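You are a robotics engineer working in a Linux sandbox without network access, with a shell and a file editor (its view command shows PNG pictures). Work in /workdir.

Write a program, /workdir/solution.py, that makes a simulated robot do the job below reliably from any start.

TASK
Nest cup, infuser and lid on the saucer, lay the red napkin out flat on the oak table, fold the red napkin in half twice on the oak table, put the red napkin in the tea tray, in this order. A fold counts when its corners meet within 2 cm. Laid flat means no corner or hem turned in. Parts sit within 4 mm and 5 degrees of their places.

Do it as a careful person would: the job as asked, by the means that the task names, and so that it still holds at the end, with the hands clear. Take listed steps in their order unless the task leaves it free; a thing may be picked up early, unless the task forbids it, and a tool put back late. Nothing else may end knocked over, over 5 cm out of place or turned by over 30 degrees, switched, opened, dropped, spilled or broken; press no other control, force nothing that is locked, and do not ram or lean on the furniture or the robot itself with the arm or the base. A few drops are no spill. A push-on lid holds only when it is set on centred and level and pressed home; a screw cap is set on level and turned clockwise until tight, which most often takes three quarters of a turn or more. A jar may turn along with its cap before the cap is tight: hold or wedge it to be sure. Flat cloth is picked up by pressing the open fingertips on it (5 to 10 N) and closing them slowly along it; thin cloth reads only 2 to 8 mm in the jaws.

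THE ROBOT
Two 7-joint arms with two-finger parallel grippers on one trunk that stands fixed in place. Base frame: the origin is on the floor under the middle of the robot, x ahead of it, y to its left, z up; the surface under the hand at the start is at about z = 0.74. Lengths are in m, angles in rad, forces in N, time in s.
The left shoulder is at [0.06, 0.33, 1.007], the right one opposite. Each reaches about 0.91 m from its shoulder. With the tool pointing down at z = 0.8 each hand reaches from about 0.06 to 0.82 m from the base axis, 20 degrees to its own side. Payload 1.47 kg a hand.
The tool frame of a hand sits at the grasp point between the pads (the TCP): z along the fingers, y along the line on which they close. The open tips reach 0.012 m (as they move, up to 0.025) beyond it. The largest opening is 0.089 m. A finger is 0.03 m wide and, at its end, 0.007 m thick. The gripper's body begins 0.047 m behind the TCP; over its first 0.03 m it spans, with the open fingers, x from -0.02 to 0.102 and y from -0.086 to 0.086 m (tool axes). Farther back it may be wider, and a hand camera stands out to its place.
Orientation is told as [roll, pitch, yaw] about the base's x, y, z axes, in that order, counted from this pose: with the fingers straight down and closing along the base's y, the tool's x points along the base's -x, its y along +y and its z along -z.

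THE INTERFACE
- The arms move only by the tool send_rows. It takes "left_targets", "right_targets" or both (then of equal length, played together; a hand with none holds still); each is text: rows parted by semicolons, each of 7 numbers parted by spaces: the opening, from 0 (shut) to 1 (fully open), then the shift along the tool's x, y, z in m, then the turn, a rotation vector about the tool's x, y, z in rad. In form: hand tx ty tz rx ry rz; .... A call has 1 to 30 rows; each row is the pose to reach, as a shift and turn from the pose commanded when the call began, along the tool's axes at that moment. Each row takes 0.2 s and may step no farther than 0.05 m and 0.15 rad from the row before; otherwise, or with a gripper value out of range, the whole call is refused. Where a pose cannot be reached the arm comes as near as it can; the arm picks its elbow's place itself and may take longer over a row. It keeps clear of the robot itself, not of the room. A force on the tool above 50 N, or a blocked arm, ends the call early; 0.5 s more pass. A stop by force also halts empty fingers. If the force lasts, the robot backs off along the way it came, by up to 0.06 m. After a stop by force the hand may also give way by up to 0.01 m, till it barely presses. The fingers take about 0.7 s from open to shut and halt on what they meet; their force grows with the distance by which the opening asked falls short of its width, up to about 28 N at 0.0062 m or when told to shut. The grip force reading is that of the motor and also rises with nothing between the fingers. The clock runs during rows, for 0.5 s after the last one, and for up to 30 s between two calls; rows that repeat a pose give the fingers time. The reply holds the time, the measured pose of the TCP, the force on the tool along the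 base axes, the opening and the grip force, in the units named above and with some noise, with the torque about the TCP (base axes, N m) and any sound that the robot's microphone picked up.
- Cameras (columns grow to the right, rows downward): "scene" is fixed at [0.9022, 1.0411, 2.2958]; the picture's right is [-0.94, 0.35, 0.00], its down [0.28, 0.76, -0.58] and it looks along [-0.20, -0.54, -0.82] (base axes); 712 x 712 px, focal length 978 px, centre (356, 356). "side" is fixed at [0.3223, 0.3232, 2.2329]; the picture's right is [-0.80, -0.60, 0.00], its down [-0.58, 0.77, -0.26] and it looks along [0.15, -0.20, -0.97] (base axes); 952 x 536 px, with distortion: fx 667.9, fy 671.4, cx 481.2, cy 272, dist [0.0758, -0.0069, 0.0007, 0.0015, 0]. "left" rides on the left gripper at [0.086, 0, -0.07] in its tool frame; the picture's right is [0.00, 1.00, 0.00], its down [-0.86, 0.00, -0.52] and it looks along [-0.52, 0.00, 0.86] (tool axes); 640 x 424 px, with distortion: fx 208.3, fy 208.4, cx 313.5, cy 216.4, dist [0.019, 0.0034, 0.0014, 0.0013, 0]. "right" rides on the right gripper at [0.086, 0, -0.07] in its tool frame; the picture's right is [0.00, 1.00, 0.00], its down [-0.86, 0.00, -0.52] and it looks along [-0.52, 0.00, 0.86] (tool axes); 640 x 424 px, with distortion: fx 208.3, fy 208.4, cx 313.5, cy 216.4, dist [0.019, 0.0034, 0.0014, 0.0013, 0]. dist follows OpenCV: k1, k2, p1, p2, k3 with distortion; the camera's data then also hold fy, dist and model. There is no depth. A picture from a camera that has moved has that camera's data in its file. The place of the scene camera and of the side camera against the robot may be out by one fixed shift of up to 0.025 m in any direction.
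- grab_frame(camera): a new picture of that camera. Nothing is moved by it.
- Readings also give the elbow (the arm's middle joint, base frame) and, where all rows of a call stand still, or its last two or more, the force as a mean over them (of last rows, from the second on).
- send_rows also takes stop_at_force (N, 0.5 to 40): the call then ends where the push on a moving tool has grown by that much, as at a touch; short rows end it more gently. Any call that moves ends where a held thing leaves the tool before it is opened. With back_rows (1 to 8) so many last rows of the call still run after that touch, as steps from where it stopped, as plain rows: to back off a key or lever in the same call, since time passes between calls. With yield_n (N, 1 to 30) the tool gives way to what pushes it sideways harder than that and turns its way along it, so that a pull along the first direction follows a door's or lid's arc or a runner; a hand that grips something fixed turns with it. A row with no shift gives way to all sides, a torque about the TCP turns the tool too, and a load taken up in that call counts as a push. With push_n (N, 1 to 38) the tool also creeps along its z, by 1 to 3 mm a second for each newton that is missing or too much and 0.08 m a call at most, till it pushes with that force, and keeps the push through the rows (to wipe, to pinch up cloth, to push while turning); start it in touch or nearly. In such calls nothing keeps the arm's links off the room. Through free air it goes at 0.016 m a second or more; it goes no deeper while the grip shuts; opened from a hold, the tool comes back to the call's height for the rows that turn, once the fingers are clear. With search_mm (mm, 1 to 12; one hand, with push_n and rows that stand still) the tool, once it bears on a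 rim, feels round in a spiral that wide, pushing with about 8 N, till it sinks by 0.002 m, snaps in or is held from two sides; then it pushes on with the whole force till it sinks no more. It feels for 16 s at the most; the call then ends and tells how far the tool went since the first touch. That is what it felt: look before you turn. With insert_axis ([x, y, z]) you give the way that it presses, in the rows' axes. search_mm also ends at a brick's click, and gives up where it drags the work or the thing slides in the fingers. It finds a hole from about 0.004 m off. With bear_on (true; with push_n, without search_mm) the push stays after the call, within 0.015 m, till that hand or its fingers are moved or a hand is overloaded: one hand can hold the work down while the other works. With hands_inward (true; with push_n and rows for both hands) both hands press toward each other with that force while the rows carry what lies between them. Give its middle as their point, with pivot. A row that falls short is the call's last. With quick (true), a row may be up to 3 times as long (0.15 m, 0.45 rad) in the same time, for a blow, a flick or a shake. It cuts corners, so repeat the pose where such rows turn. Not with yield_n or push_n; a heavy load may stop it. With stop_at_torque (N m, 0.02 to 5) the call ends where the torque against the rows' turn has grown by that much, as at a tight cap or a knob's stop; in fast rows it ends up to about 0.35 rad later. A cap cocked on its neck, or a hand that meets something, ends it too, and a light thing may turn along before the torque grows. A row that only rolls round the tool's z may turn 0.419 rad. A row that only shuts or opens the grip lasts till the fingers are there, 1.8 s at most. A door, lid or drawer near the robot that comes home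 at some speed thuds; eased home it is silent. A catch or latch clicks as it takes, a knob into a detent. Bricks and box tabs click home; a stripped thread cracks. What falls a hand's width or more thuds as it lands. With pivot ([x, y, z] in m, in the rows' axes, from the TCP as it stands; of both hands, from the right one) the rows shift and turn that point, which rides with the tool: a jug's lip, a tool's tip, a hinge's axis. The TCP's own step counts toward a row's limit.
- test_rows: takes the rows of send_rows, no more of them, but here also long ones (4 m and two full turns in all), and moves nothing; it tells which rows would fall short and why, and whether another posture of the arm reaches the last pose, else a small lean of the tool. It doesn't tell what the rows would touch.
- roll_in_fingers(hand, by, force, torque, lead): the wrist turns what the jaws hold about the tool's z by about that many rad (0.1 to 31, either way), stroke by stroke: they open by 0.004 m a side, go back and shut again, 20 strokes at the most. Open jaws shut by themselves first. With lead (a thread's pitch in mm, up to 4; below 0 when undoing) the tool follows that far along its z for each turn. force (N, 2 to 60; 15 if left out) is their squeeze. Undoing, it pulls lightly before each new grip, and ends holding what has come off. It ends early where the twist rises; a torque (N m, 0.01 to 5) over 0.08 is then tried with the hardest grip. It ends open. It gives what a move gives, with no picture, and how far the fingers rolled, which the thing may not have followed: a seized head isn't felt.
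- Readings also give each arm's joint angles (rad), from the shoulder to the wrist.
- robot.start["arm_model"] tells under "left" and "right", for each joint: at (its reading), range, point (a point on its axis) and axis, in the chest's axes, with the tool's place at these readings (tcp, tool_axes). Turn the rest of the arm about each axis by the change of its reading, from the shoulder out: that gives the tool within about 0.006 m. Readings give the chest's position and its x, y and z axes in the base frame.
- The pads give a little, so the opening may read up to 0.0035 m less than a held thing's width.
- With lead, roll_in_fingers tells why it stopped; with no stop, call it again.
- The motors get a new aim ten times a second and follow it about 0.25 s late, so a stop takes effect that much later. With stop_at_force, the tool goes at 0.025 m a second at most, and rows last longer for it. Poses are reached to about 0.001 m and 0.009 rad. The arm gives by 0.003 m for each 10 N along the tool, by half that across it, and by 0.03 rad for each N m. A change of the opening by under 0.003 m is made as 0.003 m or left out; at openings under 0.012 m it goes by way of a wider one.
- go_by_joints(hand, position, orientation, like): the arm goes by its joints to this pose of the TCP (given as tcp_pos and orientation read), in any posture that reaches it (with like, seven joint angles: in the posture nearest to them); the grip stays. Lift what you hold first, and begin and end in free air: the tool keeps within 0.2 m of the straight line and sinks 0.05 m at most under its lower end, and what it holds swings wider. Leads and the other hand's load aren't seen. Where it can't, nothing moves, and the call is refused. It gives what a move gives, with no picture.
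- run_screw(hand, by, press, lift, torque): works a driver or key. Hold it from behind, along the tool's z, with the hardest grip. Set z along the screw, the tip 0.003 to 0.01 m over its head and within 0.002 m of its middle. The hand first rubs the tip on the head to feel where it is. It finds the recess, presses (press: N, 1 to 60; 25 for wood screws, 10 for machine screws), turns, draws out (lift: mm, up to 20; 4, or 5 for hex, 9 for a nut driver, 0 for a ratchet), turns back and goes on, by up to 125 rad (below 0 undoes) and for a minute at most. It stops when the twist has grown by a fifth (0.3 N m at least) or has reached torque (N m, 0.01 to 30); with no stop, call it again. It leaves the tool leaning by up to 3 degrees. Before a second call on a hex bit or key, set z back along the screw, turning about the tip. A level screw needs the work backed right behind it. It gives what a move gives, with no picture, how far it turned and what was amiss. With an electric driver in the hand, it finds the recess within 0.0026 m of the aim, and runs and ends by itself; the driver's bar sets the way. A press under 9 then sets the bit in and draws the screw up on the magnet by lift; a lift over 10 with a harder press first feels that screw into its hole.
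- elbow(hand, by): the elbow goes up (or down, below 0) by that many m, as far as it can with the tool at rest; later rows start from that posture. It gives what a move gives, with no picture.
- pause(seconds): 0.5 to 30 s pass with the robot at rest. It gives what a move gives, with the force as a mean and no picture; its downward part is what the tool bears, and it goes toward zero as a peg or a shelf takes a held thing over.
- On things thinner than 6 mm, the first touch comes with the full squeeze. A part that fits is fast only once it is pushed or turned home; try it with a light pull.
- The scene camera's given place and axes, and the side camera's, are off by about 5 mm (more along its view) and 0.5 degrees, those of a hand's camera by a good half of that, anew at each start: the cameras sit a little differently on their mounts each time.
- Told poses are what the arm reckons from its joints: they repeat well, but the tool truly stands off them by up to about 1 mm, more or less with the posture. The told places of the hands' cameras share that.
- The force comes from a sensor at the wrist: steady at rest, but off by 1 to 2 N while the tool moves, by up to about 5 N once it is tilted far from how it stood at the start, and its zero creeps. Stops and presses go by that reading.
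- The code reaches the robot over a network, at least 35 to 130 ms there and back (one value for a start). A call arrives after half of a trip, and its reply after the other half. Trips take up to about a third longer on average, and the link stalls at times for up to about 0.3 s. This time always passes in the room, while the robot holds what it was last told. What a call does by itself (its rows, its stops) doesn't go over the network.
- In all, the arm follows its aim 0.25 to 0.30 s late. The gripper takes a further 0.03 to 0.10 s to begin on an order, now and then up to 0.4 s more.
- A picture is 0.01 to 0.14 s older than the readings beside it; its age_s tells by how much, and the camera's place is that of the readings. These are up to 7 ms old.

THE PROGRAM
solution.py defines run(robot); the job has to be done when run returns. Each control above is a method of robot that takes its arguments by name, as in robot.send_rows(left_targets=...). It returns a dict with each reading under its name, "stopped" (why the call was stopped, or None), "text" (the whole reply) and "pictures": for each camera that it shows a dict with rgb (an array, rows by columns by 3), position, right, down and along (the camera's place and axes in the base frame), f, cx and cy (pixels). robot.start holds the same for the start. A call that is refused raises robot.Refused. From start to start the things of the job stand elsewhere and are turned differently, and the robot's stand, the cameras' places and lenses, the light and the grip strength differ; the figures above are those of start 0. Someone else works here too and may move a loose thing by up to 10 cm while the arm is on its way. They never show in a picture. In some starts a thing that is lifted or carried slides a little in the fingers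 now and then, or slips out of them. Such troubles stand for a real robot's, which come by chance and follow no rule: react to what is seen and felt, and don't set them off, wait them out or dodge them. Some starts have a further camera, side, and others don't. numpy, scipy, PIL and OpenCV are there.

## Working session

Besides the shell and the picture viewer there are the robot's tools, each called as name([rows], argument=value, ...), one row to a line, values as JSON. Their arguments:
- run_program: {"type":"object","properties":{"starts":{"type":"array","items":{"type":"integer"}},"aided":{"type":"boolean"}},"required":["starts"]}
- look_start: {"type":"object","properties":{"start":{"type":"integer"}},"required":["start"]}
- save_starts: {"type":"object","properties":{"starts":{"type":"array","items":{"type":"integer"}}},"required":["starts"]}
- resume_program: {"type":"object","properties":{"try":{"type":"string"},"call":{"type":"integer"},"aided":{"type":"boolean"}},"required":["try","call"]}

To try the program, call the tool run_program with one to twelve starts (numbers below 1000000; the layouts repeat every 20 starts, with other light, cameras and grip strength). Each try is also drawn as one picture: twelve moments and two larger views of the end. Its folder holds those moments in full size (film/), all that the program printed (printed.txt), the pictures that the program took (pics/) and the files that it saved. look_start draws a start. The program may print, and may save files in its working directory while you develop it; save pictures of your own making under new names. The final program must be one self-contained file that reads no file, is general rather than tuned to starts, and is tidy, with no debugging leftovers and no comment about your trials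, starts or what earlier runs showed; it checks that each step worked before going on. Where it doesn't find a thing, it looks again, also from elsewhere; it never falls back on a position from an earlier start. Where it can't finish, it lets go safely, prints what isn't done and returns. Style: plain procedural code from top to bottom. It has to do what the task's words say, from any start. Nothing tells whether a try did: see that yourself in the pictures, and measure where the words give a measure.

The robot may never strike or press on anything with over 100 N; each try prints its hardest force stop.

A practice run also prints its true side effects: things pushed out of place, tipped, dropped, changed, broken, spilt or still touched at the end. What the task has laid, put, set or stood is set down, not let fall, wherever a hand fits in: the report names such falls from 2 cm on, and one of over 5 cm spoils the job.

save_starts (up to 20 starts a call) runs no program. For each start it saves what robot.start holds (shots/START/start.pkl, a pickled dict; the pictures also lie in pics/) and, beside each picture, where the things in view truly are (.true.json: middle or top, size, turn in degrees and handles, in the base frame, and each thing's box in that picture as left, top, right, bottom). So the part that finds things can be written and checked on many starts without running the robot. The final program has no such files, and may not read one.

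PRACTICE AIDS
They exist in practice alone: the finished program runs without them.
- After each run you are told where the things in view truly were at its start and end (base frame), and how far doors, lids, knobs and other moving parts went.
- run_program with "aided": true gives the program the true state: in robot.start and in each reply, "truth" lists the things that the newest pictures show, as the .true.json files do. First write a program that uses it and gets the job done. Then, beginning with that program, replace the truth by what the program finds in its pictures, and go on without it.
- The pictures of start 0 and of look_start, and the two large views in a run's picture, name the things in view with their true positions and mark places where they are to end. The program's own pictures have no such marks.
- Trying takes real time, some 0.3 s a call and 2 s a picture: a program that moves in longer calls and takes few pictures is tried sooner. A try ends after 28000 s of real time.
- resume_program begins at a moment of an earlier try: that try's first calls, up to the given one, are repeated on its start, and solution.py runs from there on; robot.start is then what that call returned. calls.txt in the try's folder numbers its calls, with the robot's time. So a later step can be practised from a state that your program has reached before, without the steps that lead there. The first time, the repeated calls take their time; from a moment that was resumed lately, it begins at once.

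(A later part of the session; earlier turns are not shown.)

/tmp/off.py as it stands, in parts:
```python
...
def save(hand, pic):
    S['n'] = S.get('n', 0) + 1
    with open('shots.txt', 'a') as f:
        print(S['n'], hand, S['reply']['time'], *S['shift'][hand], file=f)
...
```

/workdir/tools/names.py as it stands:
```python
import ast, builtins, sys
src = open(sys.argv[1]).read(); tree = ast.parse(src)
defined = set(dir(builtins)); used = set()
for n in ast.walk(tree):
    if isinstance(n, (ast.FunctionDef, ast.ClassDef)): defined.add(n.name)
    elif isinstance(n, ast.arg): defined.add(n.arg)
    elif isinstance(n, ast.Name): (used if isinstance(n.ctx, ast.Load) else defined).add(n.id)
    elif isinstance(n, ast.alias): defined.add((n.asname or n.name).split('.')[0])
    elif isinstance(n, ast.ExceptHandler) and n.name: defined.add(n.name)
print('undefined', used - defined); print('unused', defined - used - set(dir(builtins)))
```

run_program(starts=[120,121,122,123,124,125,126,127,128,129,130,131])

```text
start 120: the program ran to its end; ended at 1363 s after 688 calls; force stops 0; side effects: none; picture: runs/210_start120/film.png
truly, at the start (base frame, m): green cup middle [0.584, -0.339, 0.783], turned -108.0 degrees; steel infuser middle [0.48, -0.305, 0.777], turned -108.0 degrees; green lid middle [0.563, -0.227, 0.761], turned -108.0 degrees; red napkin middle [0.708, 0.429, 0.758], its own corners [[0.748, 0.464, 0.741], [0.803, 0.397, 0.744], [0.682, 0.284, 0.741], [0.596, 0.501, 0.741]], 32% lying open; oak table top [0.674, -0.085, 0.74], turned 90.0 degrees; tea tray top [0.538, -0.303, 0.746], turned 72.0 degrees; tea tray middle [0.538, -0.303, 0.751], turned 72.0 degrees; saucer middle [0.49, -0.453, 0.752], turned -108.0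 degrees
truly, at the end (base frame, m): green cup middle [0.491, -0.454, 0.787], turned -110.0 degrees; steel infuser middle [0.491, -0.454, 0.804], turned -108.0 degrees; green lid middle [0.491, -0.454, 0.844], turned -107.0 degrees; red napkin middle [0.455, 0.202, 0.746], its own corners [[0.29, 0.287, 0.741], [0.341, 0.092, 0.752], [0.612, 0.053, 0.748], [0.561, 0.331, 0.753]], 70% lying open; oak table top [0.674, -0.085, 0.74], turned 90.0 degrees; tea tray top [0.538, -0.303, 0.746], turned 72.0 degrees; saucer middle [0.49, -0.453, 0.752], turned -108.0 degrees; tea tray middle [0.538, -0.303, 0.751], turned 72.0 degrees
Stopped: the napkin does not come to lie as it should. Not done: lay the napkin flat; fold it twice; put it in the tray.

start 121: the program ran to its end; ended at 1377 s after 712 calls; force stops 0; side effects: none; picture: runs/210_start121/film.png
truly, at the start (base frame, m): green cup middle [0.543, -0.315, 0.783], turned 24.0 degrees; steel infuser middle [0.588, -0.416, 0.777], turned 24.0 degrees; green lid middle [0.474, -0.406, 0.761], turned 24.0 degrees; red napkin middle [0.694, 0.325, 0.758], its own corners [[0.73, 0.369, 0.74], [0.781, 0.297, 0.741], [0.674, 0.232, 0.742], [0.607, 0.413, 0.741]], 33% lying open; oak table top [0.674, -0.185, 0.74], turned 90.0 degrees; tea tray top [0.547, -0.374, 0.746], turned -156.0 degrees; tea tray middle [0.547, -0.374, 0.751], turned -156.0 degrees
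truly, at the end (base frame, m): green cup middle [0.692, -0.31, 0.787], turned 24.0 degrees; steel infuser middle [0.692, -0.31, 0.804], turned 23.0 degrees; green lid middle [0.691, -0.31, 0.844], turned 29.0 degrees; red napkin middle [0.521, 0.109, 0.744], its own corners [[0.582, 0.203, 0.741], [0.58, 0.207, 0.741], [0.576, 0.204, 0.744], [0.568, 0.199, 0.742]], 26% lying open; oak table top [0.674, -0.185, 0.74], turned 90.0 degrees; tea tray top [0.547, -0.374, 0.746], turned -156.0 degrees; tea tray middle [0.547, -0.374, 0.751], turned -156.0 degrees; saucer middle [0.692, -0.31, 0.752], turned 24.0 degrees
Stopped: the napkin does not come to lie as it should. Not done: fold it twice; put it in the tray.

start 122: the program ran to its end; ended at 140 s after 98 calls; force stops 0; side effects: none; picture: runs/210_start122/film.png
truly, at the start (base frame, m): green cup middle [0.485, -0.415, 0.783], turned -157.0 degrees; steel infuser middle [0.441, -0.314, 0.777], turned -157.0 degrees; green lid middle [0.555, -0.325, 0.761], turned -157.0 degrees; red napkin middle [0.663, 0.242, 0.758], its own corners [[0.692, 0.284, 0.741], [0.76, 0.246, 0.742], [0.719, 0.116, 0.741], [0.548, 0.272, 0.745]], 32% lying open; oak table top [0.624, -0.235, 0.74], turned 90.0 degrees; tea tray top [0.481, -0.357, 0.746], turned 23.0 degrees; tea tray middle [0.481, -0.357, 0.751], turned 23.0 degrees; saucer middle [0.336, -0.42, 0.752], turned -157.0 degrees
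truly, at the end (base frame, m): green cup middle [0.336, -0.421, 0.787], turned -156.0 degrees; steel infuser middle [0.302, -0.358, 0.779], turned -151.0 degrees; green lid middle [0.555, -0.325, 0.761], turned -157.0 degrees; red napkin middle [0.663, 0.242, 0.758], its own corners [[0.692, 0.284, 0.741], [0.76, 0.246, 0.742], [0.719, 0.116, 0.741], [0.548, 0.272, 0.745]], 32% lying open; oak table top [0.624, -0.235, 0.74], turned 90.0 degrees; tea tray top [0.481, -0.357, 0.746], turned 23.0 degrees; tea tray middle [0.481, -0.357, 0.751], turned 23.0 degrees; saucer middle [0.336, -0.42, 0.752], turned -157.0 degrees
Stopped: the infuser does not sit centred on the cup. Not done: nest the cup, the infuser and the lid on the saucer; lay the napkin flat; fold it twice; put it in the tray.

start 123: the program ran to its end; ended at 1280 s after 689 calls; force stops 0; side effects: none; picture: runs/210_start123/film.png
truly, at the start (base frame, m): green cup middle [0.513, -0.147, 0.783], turned -96.0 degrees; steel infuser middle [0.403, -0.136, 0.777], turned -96.0 degrees; green lid middle [0.468, -0.042, 0.761], turned -96.0 degrees; red napkin middle [0.632, 0.459, 0.754], its own corners [[0.668, 0.498, 0.74], [0.729, 0.443, 0.741], [0.614, 0.32, 0.741], [0.503, 0.517, 0.741]], 37% lying open; oak table top [0.674, -0.035, 0.74], turned 90.0 degrees; tea tray top [0.46, -0.122, 0.746], turned 84.0 degrees; tea tray middle [0.46, -0.122, 0.751], turned 84.0 degrees; saucer middle [0.444, -0.279, 0.752], turned -96.0 degrees
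truly, at the end (base frame, m): green cup middle [0.442, -0.279, 0.787], turned -96.0 degrees; steel infuser middle [0.44, -0.279, 0.804], turned -96.0 degrees; green lid middle [0.439, -0.279, 0.844], turned -96.0 degrees; red napkin middle [0.475, -0.023, 0.751], its own corners [[0.409, 0.059, 0.75], [0.426, 0.074, 0.748], [0.417, 0.077, 0.747], [0.427, 0.054, 0.75]], 25% lying open; oak table top [0.674, -0.035, 0.74], turned 90.0 degrees; tea tray top [0.46, -0.122, 0.746], turned 84.0 degrees; saucer middle [0.444, -0.279, 0.752], turned -96.0 degrees; tea tray middle [0.46, -0.122, 0.751], turned 84.0 degrees
Done.

start 124: the program ran to its end; ended at 989 s after 535 calls; force stops 0; side effects: none; picture: runs/210_start124/film.png
truly, at the start (base frame, m): green cup middle [0.538, -0.135, 0.783], turned 17.0 degrees; steel infuser middle [0.571, -0.24, 0.777], turned 17.0 degrees; green lid middle [0.459, -0.218, 0.761], turned 17.0 degrees; red napkin middle [0.672, 0.414, 0.755], its own corners [[0.716, 0.432, 0.742], [0.757, 0.375, 0.741], [0.666, 0.261, 0.741], [0.569, 0.518, 0.741]], 36% lying open; oak table top [0.674, -0.085, 0.74], turned 90.0 degrees; tea tray top [0.535, -0.194, 0.746], turned -163.0 degrees; tea tray middle [0.535, -0.194, 0.751], turned -163.0 degrees; saucer middle [0.686, -0.146, 0.752], turned 17.0 degrees
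truly, at the end (base frame, m): green cup middle [0.686, -0.148, 0.787], turned 18.0 degrees; steel infuser middle [0.685, -0.148, 0.804], turned 18.0 degrees; green lid middle [0.684, -0.148, 0.844], turned 17.0 degrees; red napkin middle [0.521, -0.19, 0.751], its own corners [[0.435, -0.114, 0.747], [0.436, -0.118, 0.748], [0.428, -0.122, 0.747], [0.435, -0.139, 0.747]], 25% lying open; oak table top [0.674, -0.085, 0.74], turned 90.0 degrees; tea tray top [0.535, -0.195, 0.746], turned -162.0 degrees; tea tray middle [0.535, -0.195, 0.751], turned -162.0 degrees
Done.

start 125: the program ran to its end; ended at 580 s after 315 calls; force stops 0; side effects: none; picture: runs/210_start125/film.png
truly, at the start (base frame, m): green cup middle [0.491, -0.447, 0.783], turned -112.0 degrees; steel infuser middle [0.389, -0.406, 0.777], turned -112.0 degrees; green lid middle [0.477, -0.333, 0.761], turned -112.0 degrees; red napkin middle [0.604, 0.284, 0.757], its own corners [[0.628, 0.335, 0.741], [0.709, 0.296, 0.741], [0.653, 0.18, 0.741], [0.504, 0.36, 0.741]], 31% lying open; oak table top [0.624, -0.185, 0.74], turned 90.0 degrees; tea tray top [0.447, -0.408, 0.746], turned 68.0 degrees; tea tray middle [0.447, -0.408, 0.751], turned 68.0 degrees; saucer middle [0.389, -0.555, 0.752], turned -112.0 degrees
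truly, at the end (base frame, m): green cup middle [0.388, -0.554, 0.787], turned -112.0 degrees; steel infuser middle [0.386, -0.554, 0.804], turned -112.0 degrees; green lid middle [0.385, -0.554, 0.844], turned -111.0 degrees; red napkin middle [0.476, -0.317, 0.75], its own corners [[0.416, -0.222, 0.75], [0.413, -0.222, 0.75], [0.417, -0.222, 0.749], [0.417, -0.227, 0.747]], 25% lying open; oak table top [0.624, -0.185, 0.74], turned 90.0 degrees; tea tray top [0.447, -0.408, 0.746], turned 68.0 degrees; tea tray middle [0.447, -0.408, 0.751], turned 68.0 degrees; saucer middle [0.389, -0.555, 0.752], turned -112.0 degrees
Done.

start 126: the program ran to its end; ended at 1394 s after 710 calls; force stops 0; side effects: none; picture: runs/210_start126/film.png
truly, at the start (base frame, m): green cup middle [0.47, -0.238, 0.783], turned -179.0 degrees; steel infuser middle [0.469, -0.128, 0.777], turned -179.0 degrees; green lid middle [0.569, -0.182, 0.761], turned -179.0 degrees; red napkin middle [0.615, 0.418, 0.755], its own corners [[0.655, 0.47, 0.741], [0.716, 0.398, 0.743], [0.647, 0.308, 0.741], [0.493, 0.502, 0.741]], 33% lying open; oak table top [0.624, -0.035, 0.74], turned 90.0 degrees; tea tray top [0.489, -0.183, 0.746], turned 1.0 degrees; tea tray middle [0.489, -0.183, 0.751], turned 1.0 degrees; saucer middle [0.331, -0.184, 0.752], turned -179.0 degrees
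truly, at the end (base frame, m): green cup middle [0.331, -0.189, 0.787], turned -180.0 degrees; steel infuser middle [0.329, -0.19, 0.804], turned 179.0 degrees; green lid middle [0.328, -0.191, 0.844], turned -176.0 degrees; red napkin middle [0.478, 0.188, 0.742], its own corners [[0.637, 0.366, 0.741], [0.31, 0.342, 0.741], [0.328, 0.021, 0.754], [0.643, 0.03, 0.741]], 98% lying open; oak table top [0.624, -0.035, 0.74], turned 90.0 degrees; tea tray top [0.49, -0.189, 0.746], turned 0.0 degrees; tea tray middle [0.49, -0.189, 0.751], turned 0.0 degrees; saucer middle [0.332, -0.187, 0.752], turned 180.0 degrees
Stopped: the napkin does not come to lie as it should. Not done: lay the napkin flat; fold it twice; put it in the tray.

start 127: the program ran to its end; ended at 1422 s after 740 calls; force stops 0; side effects: none; picture: runs/210_start127/film.png
truly, at the start (base frame, m): green cup middle [0.436, -0.163, 0.783], turned 116.0 degrees; steel infuser middle [0.535, -0.115, 0.777], turned 116.0 degrees; green lid middle [0.529, -0.229, 0.761], turned 116.0 degrees; red napkin middle [0.588, 0.434, 0.76], its own corners [[0.614, 0.461, 0.741], [0.67, 0.45, 0.776], [0.641, 0.376, 0.747], [0.487, 0.445, 0.741]], 24% lying open; oak table top [0.624, -0.085, 0.74], turned 90.0 degrees; tea tray top [0.494, -0.157, 0.746], turned -64.0 degrees; tea tray middle [0.494, -0.157, 0.751], turned -64.0 degrees; saucer middle [0.425, -0.014, 0.752], turned 116.0 degrees
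truly, at the end (base frame, m): green cup middle [0.423, -0.015, 0.787], turned 113.0 degrees; steel infuser middle [0.422, -0.015, 0.804], turned 115.0 degrees; green lid middle [0.422, -0.015, 0.844], turned 115.0 degrees; red napkin middle [0.518, -0.169, 0.75], its own corners [[0.553, -0.055, 0.751], [0.565, -0.067, 0.747], [0.547, -0.066, 0.748], [0.56, -0.082, 0.75]], 26% lying open; oak table top [0.624, -0.085, 0.74], turned 90.0 degrees; tea tray top [0.492, -0.158, 0.746], turned -65.0 degrees; tea tray middle [0.492, -0.158, 0.751], turned -65.0 degrees
Stopped: the napkin does not come to lie as it should. Not done: put it in the tray.

start 128: the program ran to its end; ended at 1245 s after 648 calls; force stops 0; side effects: none; picture: runs/210_start128/film.png
truly, at the start (base frame, m): green cup middle [0.488, -0.128, 0.783], turned -95.0 degrees; steel infuser middle [0.378, -0.117, 0.777], turned -95.0 degrees; green lid middle [0.443, -0.023, 0.761], turned -95.0 degrees; red napkin middle [0.667, 0.375, 0.757], its own corners [[0.696, 0.405, 0.741], [0.755, 0.361, 0.741], [0.702, 0.241, 0.741], [0.548, 0.425, 0.741]], 31% lying open; oak table top [0.674, -0.085, 0.74], turned 90.0 degrees; tea tray top [0.435, -0.103, 0.746], turned 85.0 degrees; tea tray middle [0.435, -0.103, 0.751], turned 85.0 degrees; saucer middle [0.42, -0.26, 0.752], turned -95.0 degrees
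truly, at the end (base frame, m): green cup middle [0.419, -0.259, 0.787], turned -98.0 degrees; steel infuser middle [0.417, -0.258, 0.804], turned -96.0 degrees; green lid middle [0.416, -0.258, 0.844], turned -96.0 degrees; red napkin middle [0.448, -0.019, 0.75], its own corners [[0.384, 0.073, 0.747], [0.384, 0.069, 0.748], [0.368, 0.061, 0.747], [0.387, 0.073, 0.747]], 26% lying open; oak table top [0.674, -0.085, 0.74], turned 90.0 degrees; tea tray top [0.435, -0.103, 0.746], turned 85.0 degrees; saucer middle [0.42, -0.26, 0.752], turned -95.0 degrees; tea tray middle [0.435, -0.103, 0.751], turned 85.0 degrees
Not done: the napkin's corners do not meet within 2 cm.

start 129: the program ran to its end; ended at 1400 s after 709 calls; force stops 0; side effects: none; picture: runs/210_start129/film.png
truly, at the start (base frame, m): green cup middle [0.391, -0.37, 0.783], turned 107.0 degrees; steel infuser middle [0.496, -0.338, 0.777], turned 107.0 degrees; green lid middle [0.473, -0.449, 0.761], turned 107.0 degrees; red napkin middle [0.591, 0.357, 0.758], its own corners [[0.626, 0.384, 0.741], [0.653, 0.373, 0.761], [0.639, 0.243, 0.741], [0.491, 0.353, 0.741]], 29% lying open; oak table top [0.624, -0.135, 0.74], turned 90.0 degrees; tea tray top [0.449, -0.373, 0.746], turned -73.0 degrees; saucer middle [0.403, -0.222, 0.752], turned 107.0 degrees; tea tray middle [0.449, -0.373, 0.751], turned -73.0 degrees
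truly, at the end (base frame, m): green cup middle [0.403, -0.221, 0.787], turned 107.0 degrees; steel infuser middle [0.402, -0.221, 0.804], turned 107.0 degrees; green lid middle [0.401, -0.22, 0.844], turned 107.0 degrees; red napkin middle [0.471, 0.137, 0.742], its own corners [[0.312, 0.304, 0.741], [0.638, 0.298, 0.744], [0.637, -0.02, 0.741], [0.319, -0.019, 0.746]], 95% lying open; oak table top [0.624, -0.135, 0.74], turned 90.0 degrees; tea tray top [0.449, -0.373, 0.746], turned -73.0 degrees; tea tray middle [0.449, -0.373, 0.751], turned -73.0 degrees; saucer middle [0.403, -0.222, 0.752], turned 107.0 degrees
Stopped: the napkin does not come to lie as it should. Not done: lay the napkin flat; fold it twice; put it in the tray.

start 130: the program ran to its end; ended at 1004 s after 536 calls; force stops 0; side effects: none; picture: runs/210_start130/film.png
truly, at the start (base frame, m): green cup middle [0.55, -0.224, 0.783], turned 9.0 degrees; steel infuser middle [0.568, -0.333, 0.777], turned 9.0 degrees; green lid middle [0.46, -0.294, 0.761], turned 9.0 degrees; red napkin middle [0.658, 0.286, 0.76], its own corners [[0.709, 0.285, 0.741], [0.733, 0.219, 0.741], [0.632, 0.209, 0.741], [0.619, 0.426, 0.741]], 28% lying open; oak table top [0.674, -0.185, 0.74], turned 90.0 degrees; tea tray top [0.539, -0.282, 0.746], turned -171.0 degrees; tea tray middle [0.539, -0.282, 0.751], turned -171.0 degrees; saucer middle [0.695, -0.257, 0.752], turned 9.0 degrees
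truly, at the end (base frame, m): green cup middle [0.694, -0.257, 0.787], turned 12.0 degrees; steel infuser middle [0.694, -0.257, 0.804], turned 9.0 degrees; green lid middle [0.694, -0.256, 0.844], turned 5.0 degrees; red napkin middle [0.522, -0.276, 0.751], its own corners [[0.443, -0.209, 0.75], [0.446, -0.189, 0.747], [0.442, -0.19, 0.747], [0.438, -0.217, 0.747]], 25% lying open; oak table top [0.674, -0.185, 0.74], turned 90.0 degrees; tea tray top [0.539, -0.282, 0.746], turned -171.0 degrees; tea tray middle [0.539, -0.282, 0.751], turned -171.0 degrees; saucer middle [0.695, -0.257, 0.752], turned 9.0 degrees
Done.

start 131: the program ran to its end; ended at 488 s after 261 calls; force stops 0; side effects: none; picture: runs/210_start131/film.png
truly, at the start (base frame, m): green cup middle [0.474, -0.355, 0.783], turned 179.0 degrees; steel infuser middle [0.476, -0.245, 0.777], turned 179.0 degrees; green lid middle [0.575, -0.303, 0.761], turned 179.0 degrees; red napkin middle [0.557, 0.316, 0.759], its own corners [[0.583, 0.366, 0.741], [0.653, 0.298, 0.741], [0.577, 0.169, 0.741], [0.444, 0.367, 0.743]], 31% lying open; oak table top [0.624, -0.185, 0.74], turned 90.0 degrees; tea tray top [0.495, -0.301, 0.746], turned -1.0 degrees; saucer middle [0.337, -0.297, 0.752], turned 179.0 degrees; tea tray middle [0.495, -0.301, 0.751], turned -1.0 degrees
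truly, at the end (base frame, m): green cup middle [0.337, -0.296, 0.787], turned 179.0 degrees; steel infuser middle [0.335, -0.296, 0.804], turned 179.0 degrees; green lid middle [0.334, -0.297, 0.844], turned 179.0 degrees; red napkin middle [0.598, -0.272, 0.75], its own corners [[0.523, -0.191, 0.749], [0.525, -0.192, 0.748], [0.52, -0.188, 0.747], [0.521, -0.202, 0.754]], 26% lying open; oak table top [0.624, -0.185, 0.74], turned 90.0 degrees; tea tray top [0.495, -0.301, 0.746], turned -1.0 degrees; tea tray middle [0.495, -0.301, 0.751], turned -1.0 degrees; saucer middle [0.337, -0.297, 0.752], turned 179.0 degrees
Done.
```

```bash
cd /workdir; for d in runs/210_*; do echo "$d $(cat $d/printed.txt | tr '\n' ' ' | cut -c1-200)"; done
```

```text
runs/210_start120 Stopped: the napkin does not come to lie as it should. Not done: lay the napkin flat; fold it twice; put it in the tray. 
runs/210_start121 Stopped: the napkin does not come to lie as it should. Not done: fold it twice; put it in the tray. 
runs/210_start122 Stopped: the infuser does not sit centred on the cup. Not done: nest the cup, the infuser and the lid on the saucer; lay the napkin flat; fold it twice; put it in the tray. 
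runs/210_start123 Done. 
runs/210_start124 Done. 
runs/210_start125 Done. 
runs/210_start126 Stopped: the napkin does not come to lie as it should. Not done: lay the napkin flat; fold it twice; put it in the tray. 
runs/210_start127 Stopped: the napkin does not come to lie as it should. Not done: put it in the tray. 
runs/210_start128 Not done: the napkin's corners do not meet within 2 cm. 
runs/210_start129 Stopped: the napkin does not come to lie as it should. Not done: lay the napkin flat; fold it twice; put it in the tray. 
runs/210_start130 Done. 
runs/210_start131 Done. 
```

```bash
cd /workdir && cmp solution.py final_tested.py; grep -n "PATIENCE" solution.py; grep -n -A12 "^def tolerance" solution.py; grep -n -i -E "open\(|pickle|truth|imwrite|\.save\(" solution.py | head
```

```text
1596:PATIENCE = 1350
1610:    if S['reply']['time'] > PATIENCE - 300:
1612:    return np.interp(PATIENCE - S['reply']['time'], [1500, 4000], [CORNERS_MEET, 0.0175])
1620:    while S['reply']['time'] < PATIENCE:
1608:def tolerance():
1609-    """The mismatch of corners that is let pass: less than is asked while much time is left, more once there is none to fold anew."""
1610-    if S['reply']['time'] > PATIENCE - 300:
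1611-        return 2 * CORNERS_MEET
1612-    return np.interp(PATIENCE - S['reply']['time'], [1500, 4000], [CORNERS_MEET, 0.0175])
1613-
1614-
1615-def work_napkin():
1616-    """Looks at the napkin and takes the step that its state asks for, till it lies folded in the tray.
1617-
1618-    A fold whose corners do not meet is mended, or else opened and made anew. Gives the mismatch of the corners at the end."""
1619-    tries = Counter()
1620-    while S['reply']['time'] < PATIENCE:
```

```bash
cd /workdir && sed -n 1590,1740p solution.py
```

```text
# ---------------------------------------------------------------- the job

STEPS = ['nest the cup, the infuser and the lid on the saucer', 'lay the napkin flat', 'fold it twice', 'put it in the tray']
CORNERS_MEET = 0.02
# The time on the robot's clock after which it gives up.
PATIENCE = 1350


def begin(robot):
    S.update(robot=robot, reply=robot.start, opening={}, shift={}, tilt={}, held={}, released=[], tried=[], unturned=False, doubts=0,
             folds=0, done=0)
    for hand in HANDS:
        S['opening'][hand] = min(1.0, gap(hand) / WIDEST)
        S['shift'][hand] = np.zeros(3)
        S['tilt'][hand] = 0.0


def tolerance():
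    """The mismatch of corners that is let pass: less than is asked while much time is left, more once there is none to fold anew."""
    if S['reply']['time'] > PATIENCE - 300:
        return 2 * CORNERS_MEET
    return np.interp(PATIENCE - S['reply']['time'], [1500, 4000], [CORNERS_MEET, 0.0175])


def work_napkin():
    """Looks at the napkin and takes the step that its state asks for, till it lies folded in the tray.

    A fold whose corners do not meet is mended, or else opened and made anew. Gives the mismatch of the corners at the end."""
    tries = Counter()
    while S['reply']['time'] < PATIENCE:
        view, folds = look_at_napkin(), S['folds']
        mismatch = fold_mismatch(view) if folds else 0.0
        if folds == 0:
            corners = flat_corners(view)
            S['done'] = 1 if corners is None else 2
            if corners is None:
                spread_further(view)
            else:
                first_fold(view, corners)
        elif folds == 2 and min(tolerance(), CORNERS_MEET) < mismatch < 0.045 and np.linalg.norm(view['lag']) > 0.011 and tries['mend'] < 2:
            tries['mend'] += 1
            draw_top_layer(view)
        elif folds == 2 and mismatch <= tolerance() and tray_room(view['outline']).max() < -0.008:
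            S['done'] = 4
            return mismatch
        elif mismatch > tolerance() or tries['go on'] > 3:
            S['done'] = 1
            tries['open'] += 1
            shake_out(view, loose_corners(view), ONE_LAYER if tries['open'] < 3 else WIDEST)
        elif folds == 1:
            second_fold(view, tries['go on'])
            tries['go on'] += 1
        else:
            S['done'] = 3
            stow(view)
            tries['go on'] += 1
        if S['folds'] != folds:
            tries.clear()
    raise Failed('the napkin does not come to lie as it should')


def run(robot):
    begin(robot)
    try:
        survey()
        nest_tea()
        locate_tray()
        S['done'] = 1
        choose_lane()
        mismatch = work_napkin()
        if not locate_stack():
            raise Failed('the lid does not show on the nested things any more')
        print('Done.' if mismatch <= CORNERS_MEET else "Not done: the napkin's corners do not meet within 2 cm.")
    except (Failed, robot.Refused) as trouble:
        print('Stopped: %s. Not done: %s.' % (trouble, '; '.join(STEPS[S['done']:] or STEPS[:1])))
        if S['held']:
            put_down()
    for hand in HANDS:
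        park(hand)
```

```bash
cd /workdir && sed -i 's/^PATIENCE = 1350/PATIENCE = 8000/' solution.py src/90_run.py && python tools/names.py solution.py; python -c "import ast;ast.parse(open('solution.py').read());import solution;print('imports', solution.PATIENCE)"; diff final_tested.py solution.py; ls -d runs/210_*; ls runs/210_*122* | head -20; grep -n -B32 -A6 "does not sit centred" solution.py
```

```text
undefined set()
unused {'_', 'run'}
imports 8000
1596c1596
< PATIENCE = 1350
---
> PATIENCE = 8000
runs/210_start120
runs/210_start121
runs/210_start122
runs/210_start123
runs/210_start124
runs/210_start125
runs/210_start126
runs/210_start127
runs/210_start128
runs/210_start129
runs/210_start130
runs/210_start131
calls.txt
film
film.png
pics
printed.txt
solution.py
651-        if seen is None:
652-            continue
653-        moved, S['stack'] = np.linalg.norm(seen - S['stack']), seen
654-        if moved < 0.012:
655-            held = find_held(pic, name, held)
656-            move('right', at(S['stack'] + correction, rim + 0.012) - held, step=0.012)
657-            move('right', at(S['stack'] + correction, NESTED_FOOT[name] - 0.014) - held, step=0.004, stop_at_force=4)
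658-            if (pos('right') + held)[2] < NESTED_FOOT[name] + 0.006:
659-                return let_go(name)
660-            break
661-    if carry_low(name, held, home):
662-        move('right', at(home, TRAY_FLOOR - 0.014) - held, step=0.004, stop_at_force=4)
663-        let_go(name)
664-
665-
666-def nest(name):
667-    """Puts a tea thing on its base, and looks from above whether it sits centred."""
668-    xy, foot, correction = find_in_tray(name), TRAY_FLOOR, np.zeros(2)
669-    home = xy
670-    for _ in range(8):
671-        if xy is None:
672-            raise Failed('the %s is not found standing' % name)
673-        if pick(name, xy, foot):
674-            set_on(name, correction, home)
675-        move('right', at(pos('right'), 0.93), at(S['stack'] - axes('right')[:2, 0] * 0.06, 0.93), opening=1.0)
676-        xy, foot = find_near(look('right'), name, S['stack'], NESTED_FOOT[name], 0.012, 0.55), NESTED_FOOT[name]
677-        if xy is None:
678-            xy, foot = find_in_tray(name), TRAY_FLOOR
679-        elif np.linalg.norm(xy - S['stack']) > 0.0026:
680-            correction = correction + 0.7 * (S['stack'] - xy)
681-        else:
682-            return
683:    raise Failed('the %s does not sit centred on the %s' % (name, BASE[name]))
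684-
685-
686-def nest_tea():
687-    S['stack'] = find_in_tray('saucer')
688-    if S['stack'] is None:
689-        raise Failed('the saucer is not found')
```

View /workdir/runs/210_start122/film.png

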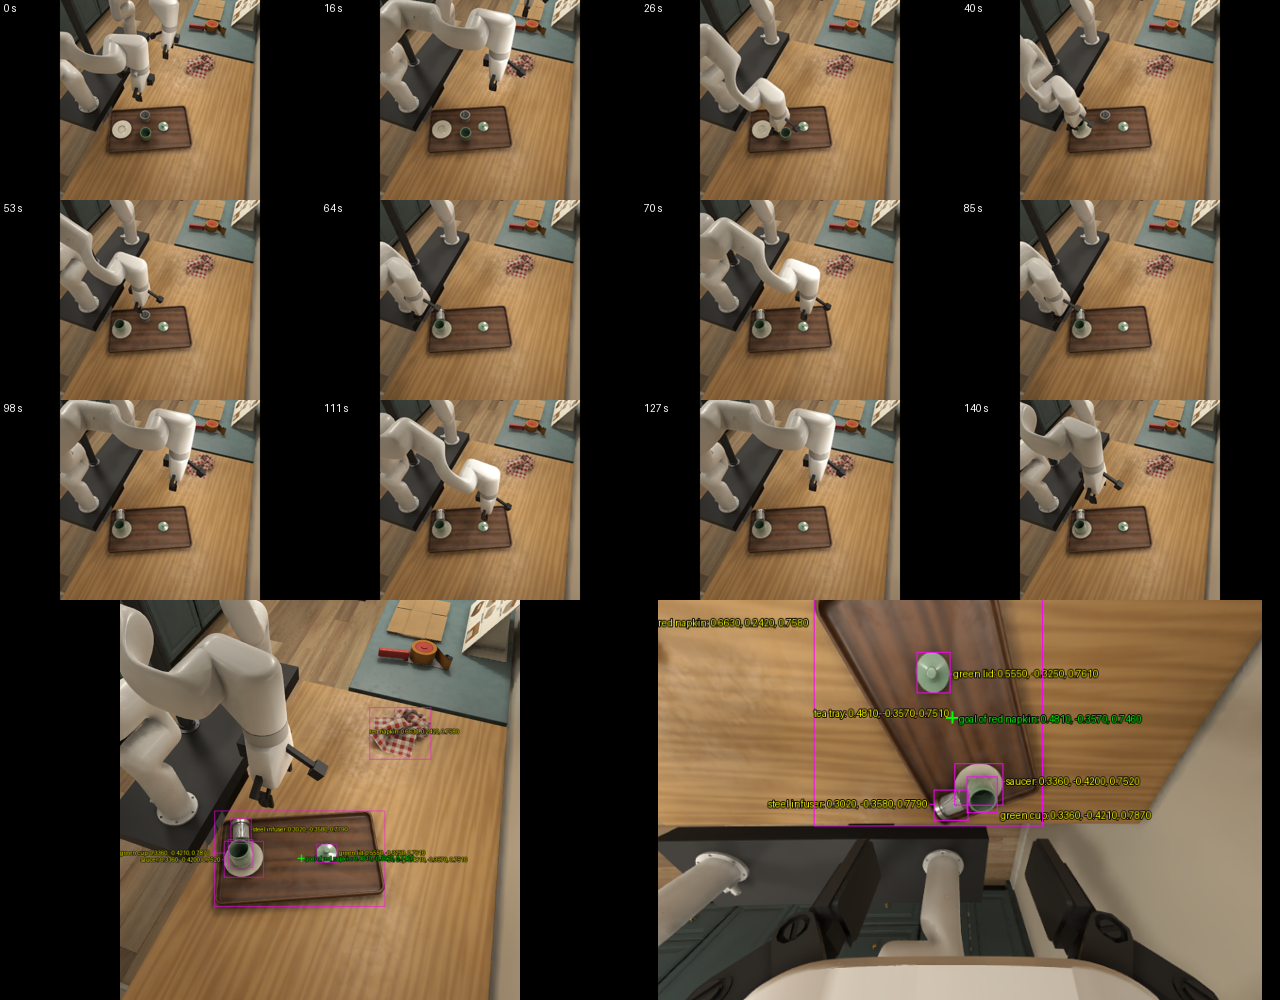

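```bash
cd /workdir && cut -c1-110 runs/210_start122/calls.txt | tail -30
```

```text
69 97.9 s grab_frame
70 100.7 s send_rows
71 101.7 s send_rows
72 101.8 s grab_frame
73 104.6 s send_rows
74 104.7 s grab_frame
75 107.9 s go_by_joints
76 108.0 s grab_frame
77 110.9 s send_rows
78 112.0 s send_rows
79 112.1 s grab_frame
80 115.6 s send_rows
81 115.7 s grab_frame
82 118.1 s go_by_joints
83 118.2 s grab_frame
84 120.2 s send_rows
85 121.3 s send_rows
86 121.3 s grab_frame
87 124.0 s send_rows
88 124.1 s grab_frame
89 127.3 s go_by_joints
90 127.4 s grab_frame
91 130.3 s send_rows
92 131.3 s send_rows
93 131.4 s grab_frame
94 134.2 s send_rows
95 134.3 s grab_frame
96 137.5 s go_by_joints
97 137.6 s grab_frame
98 139.6 s go_by_joints
```

```bash
cd /workdir && cut -c1-160 runs/210_start122/calls.txt | sed -n 28,50p; cat runs/210_start122/printed.txt; python - <<'E'
from PIL import Image, ImageDraw
W=Image.new('RGB',(1600,1200))
for i,s in enumerate(range(120,132)):
    im=Image.open(f'runs/210_start{s}/film.png').convert('RGB').crop((120,600,520,1000))
    ImageDraw.Draw(im).text((5,5),str(s),fill=(255,255,0))
    W.paste(im,((i%4)*400,(i//4)*400))
W.save('ends_210.png')
Image.open('runs/210_start122/film.png').convert('RGB').crop((880,740,1060,850)).resize((900,550),Image.LANCZOS).save('end_122_zoom.png')
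E
```

```text
28 39.7 s send_rows
29 41.7 s send_rows
30 43.4 s send_rows
31 44.8 s send_rows
32 46.2 s send_rows
33 46.3 s grab_frame
34 49.5 s go_by_joints
35 49.6 s grab_frame
36 52.6 s send_rows
37 53.6 s send_rows
38 53.7 s grab_frame
39 54.8 s send_rows
40 56.6 s send_rows
41 56.7 s grab_frame
42 58.6 s send_rows
43 59.8 s send_rows
44 63.3 s send_rows
45 64.3 s send_rows
46 64.4 s grab_frame
47 67.6 s go_by_joints
48 67.7 s grab_frame
49 70.5 s send_rows
50 71.7 s send_rows
Stopped: the infuser does not sit centred on the cup. Not done: nest the cup, the infuser and the lid on the saucer; lay the napkin flat; fold it twice; put it in the tray.
```

View /workdir/ends_210.png

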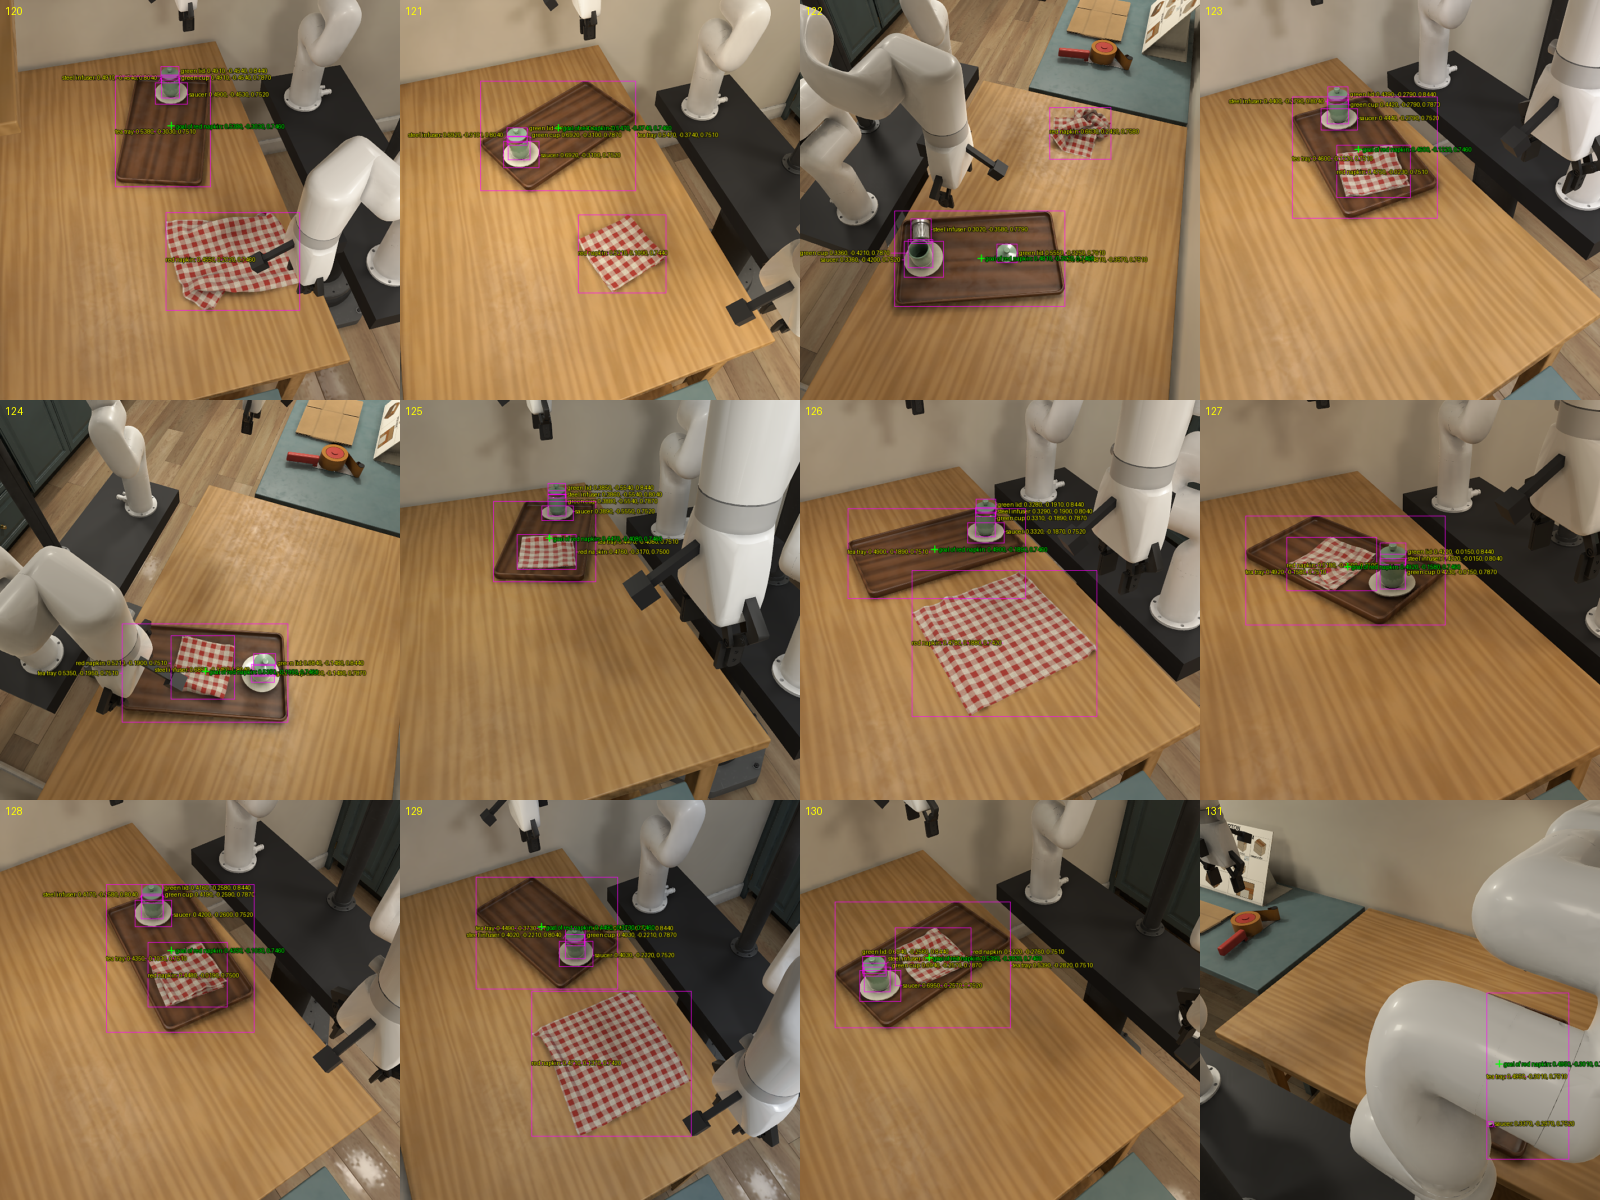

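View /workdir/end_122_zoom.png

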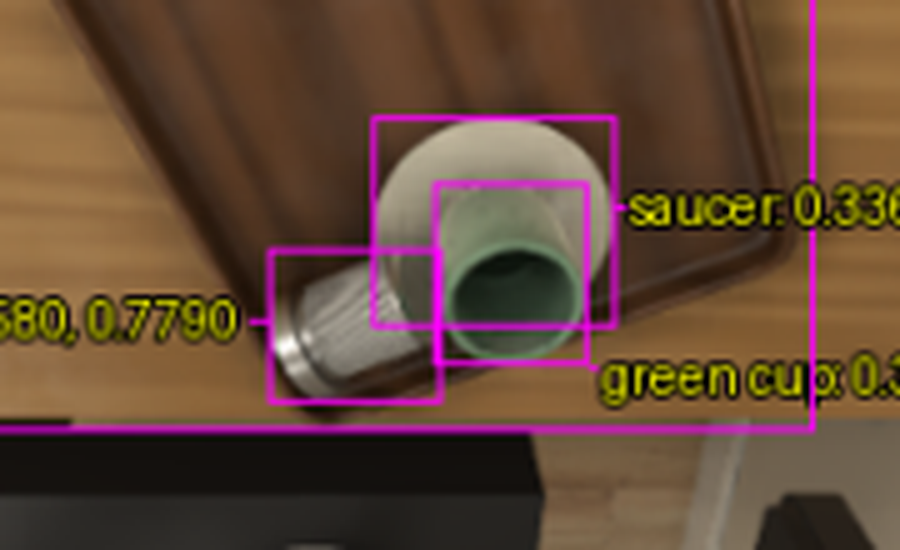

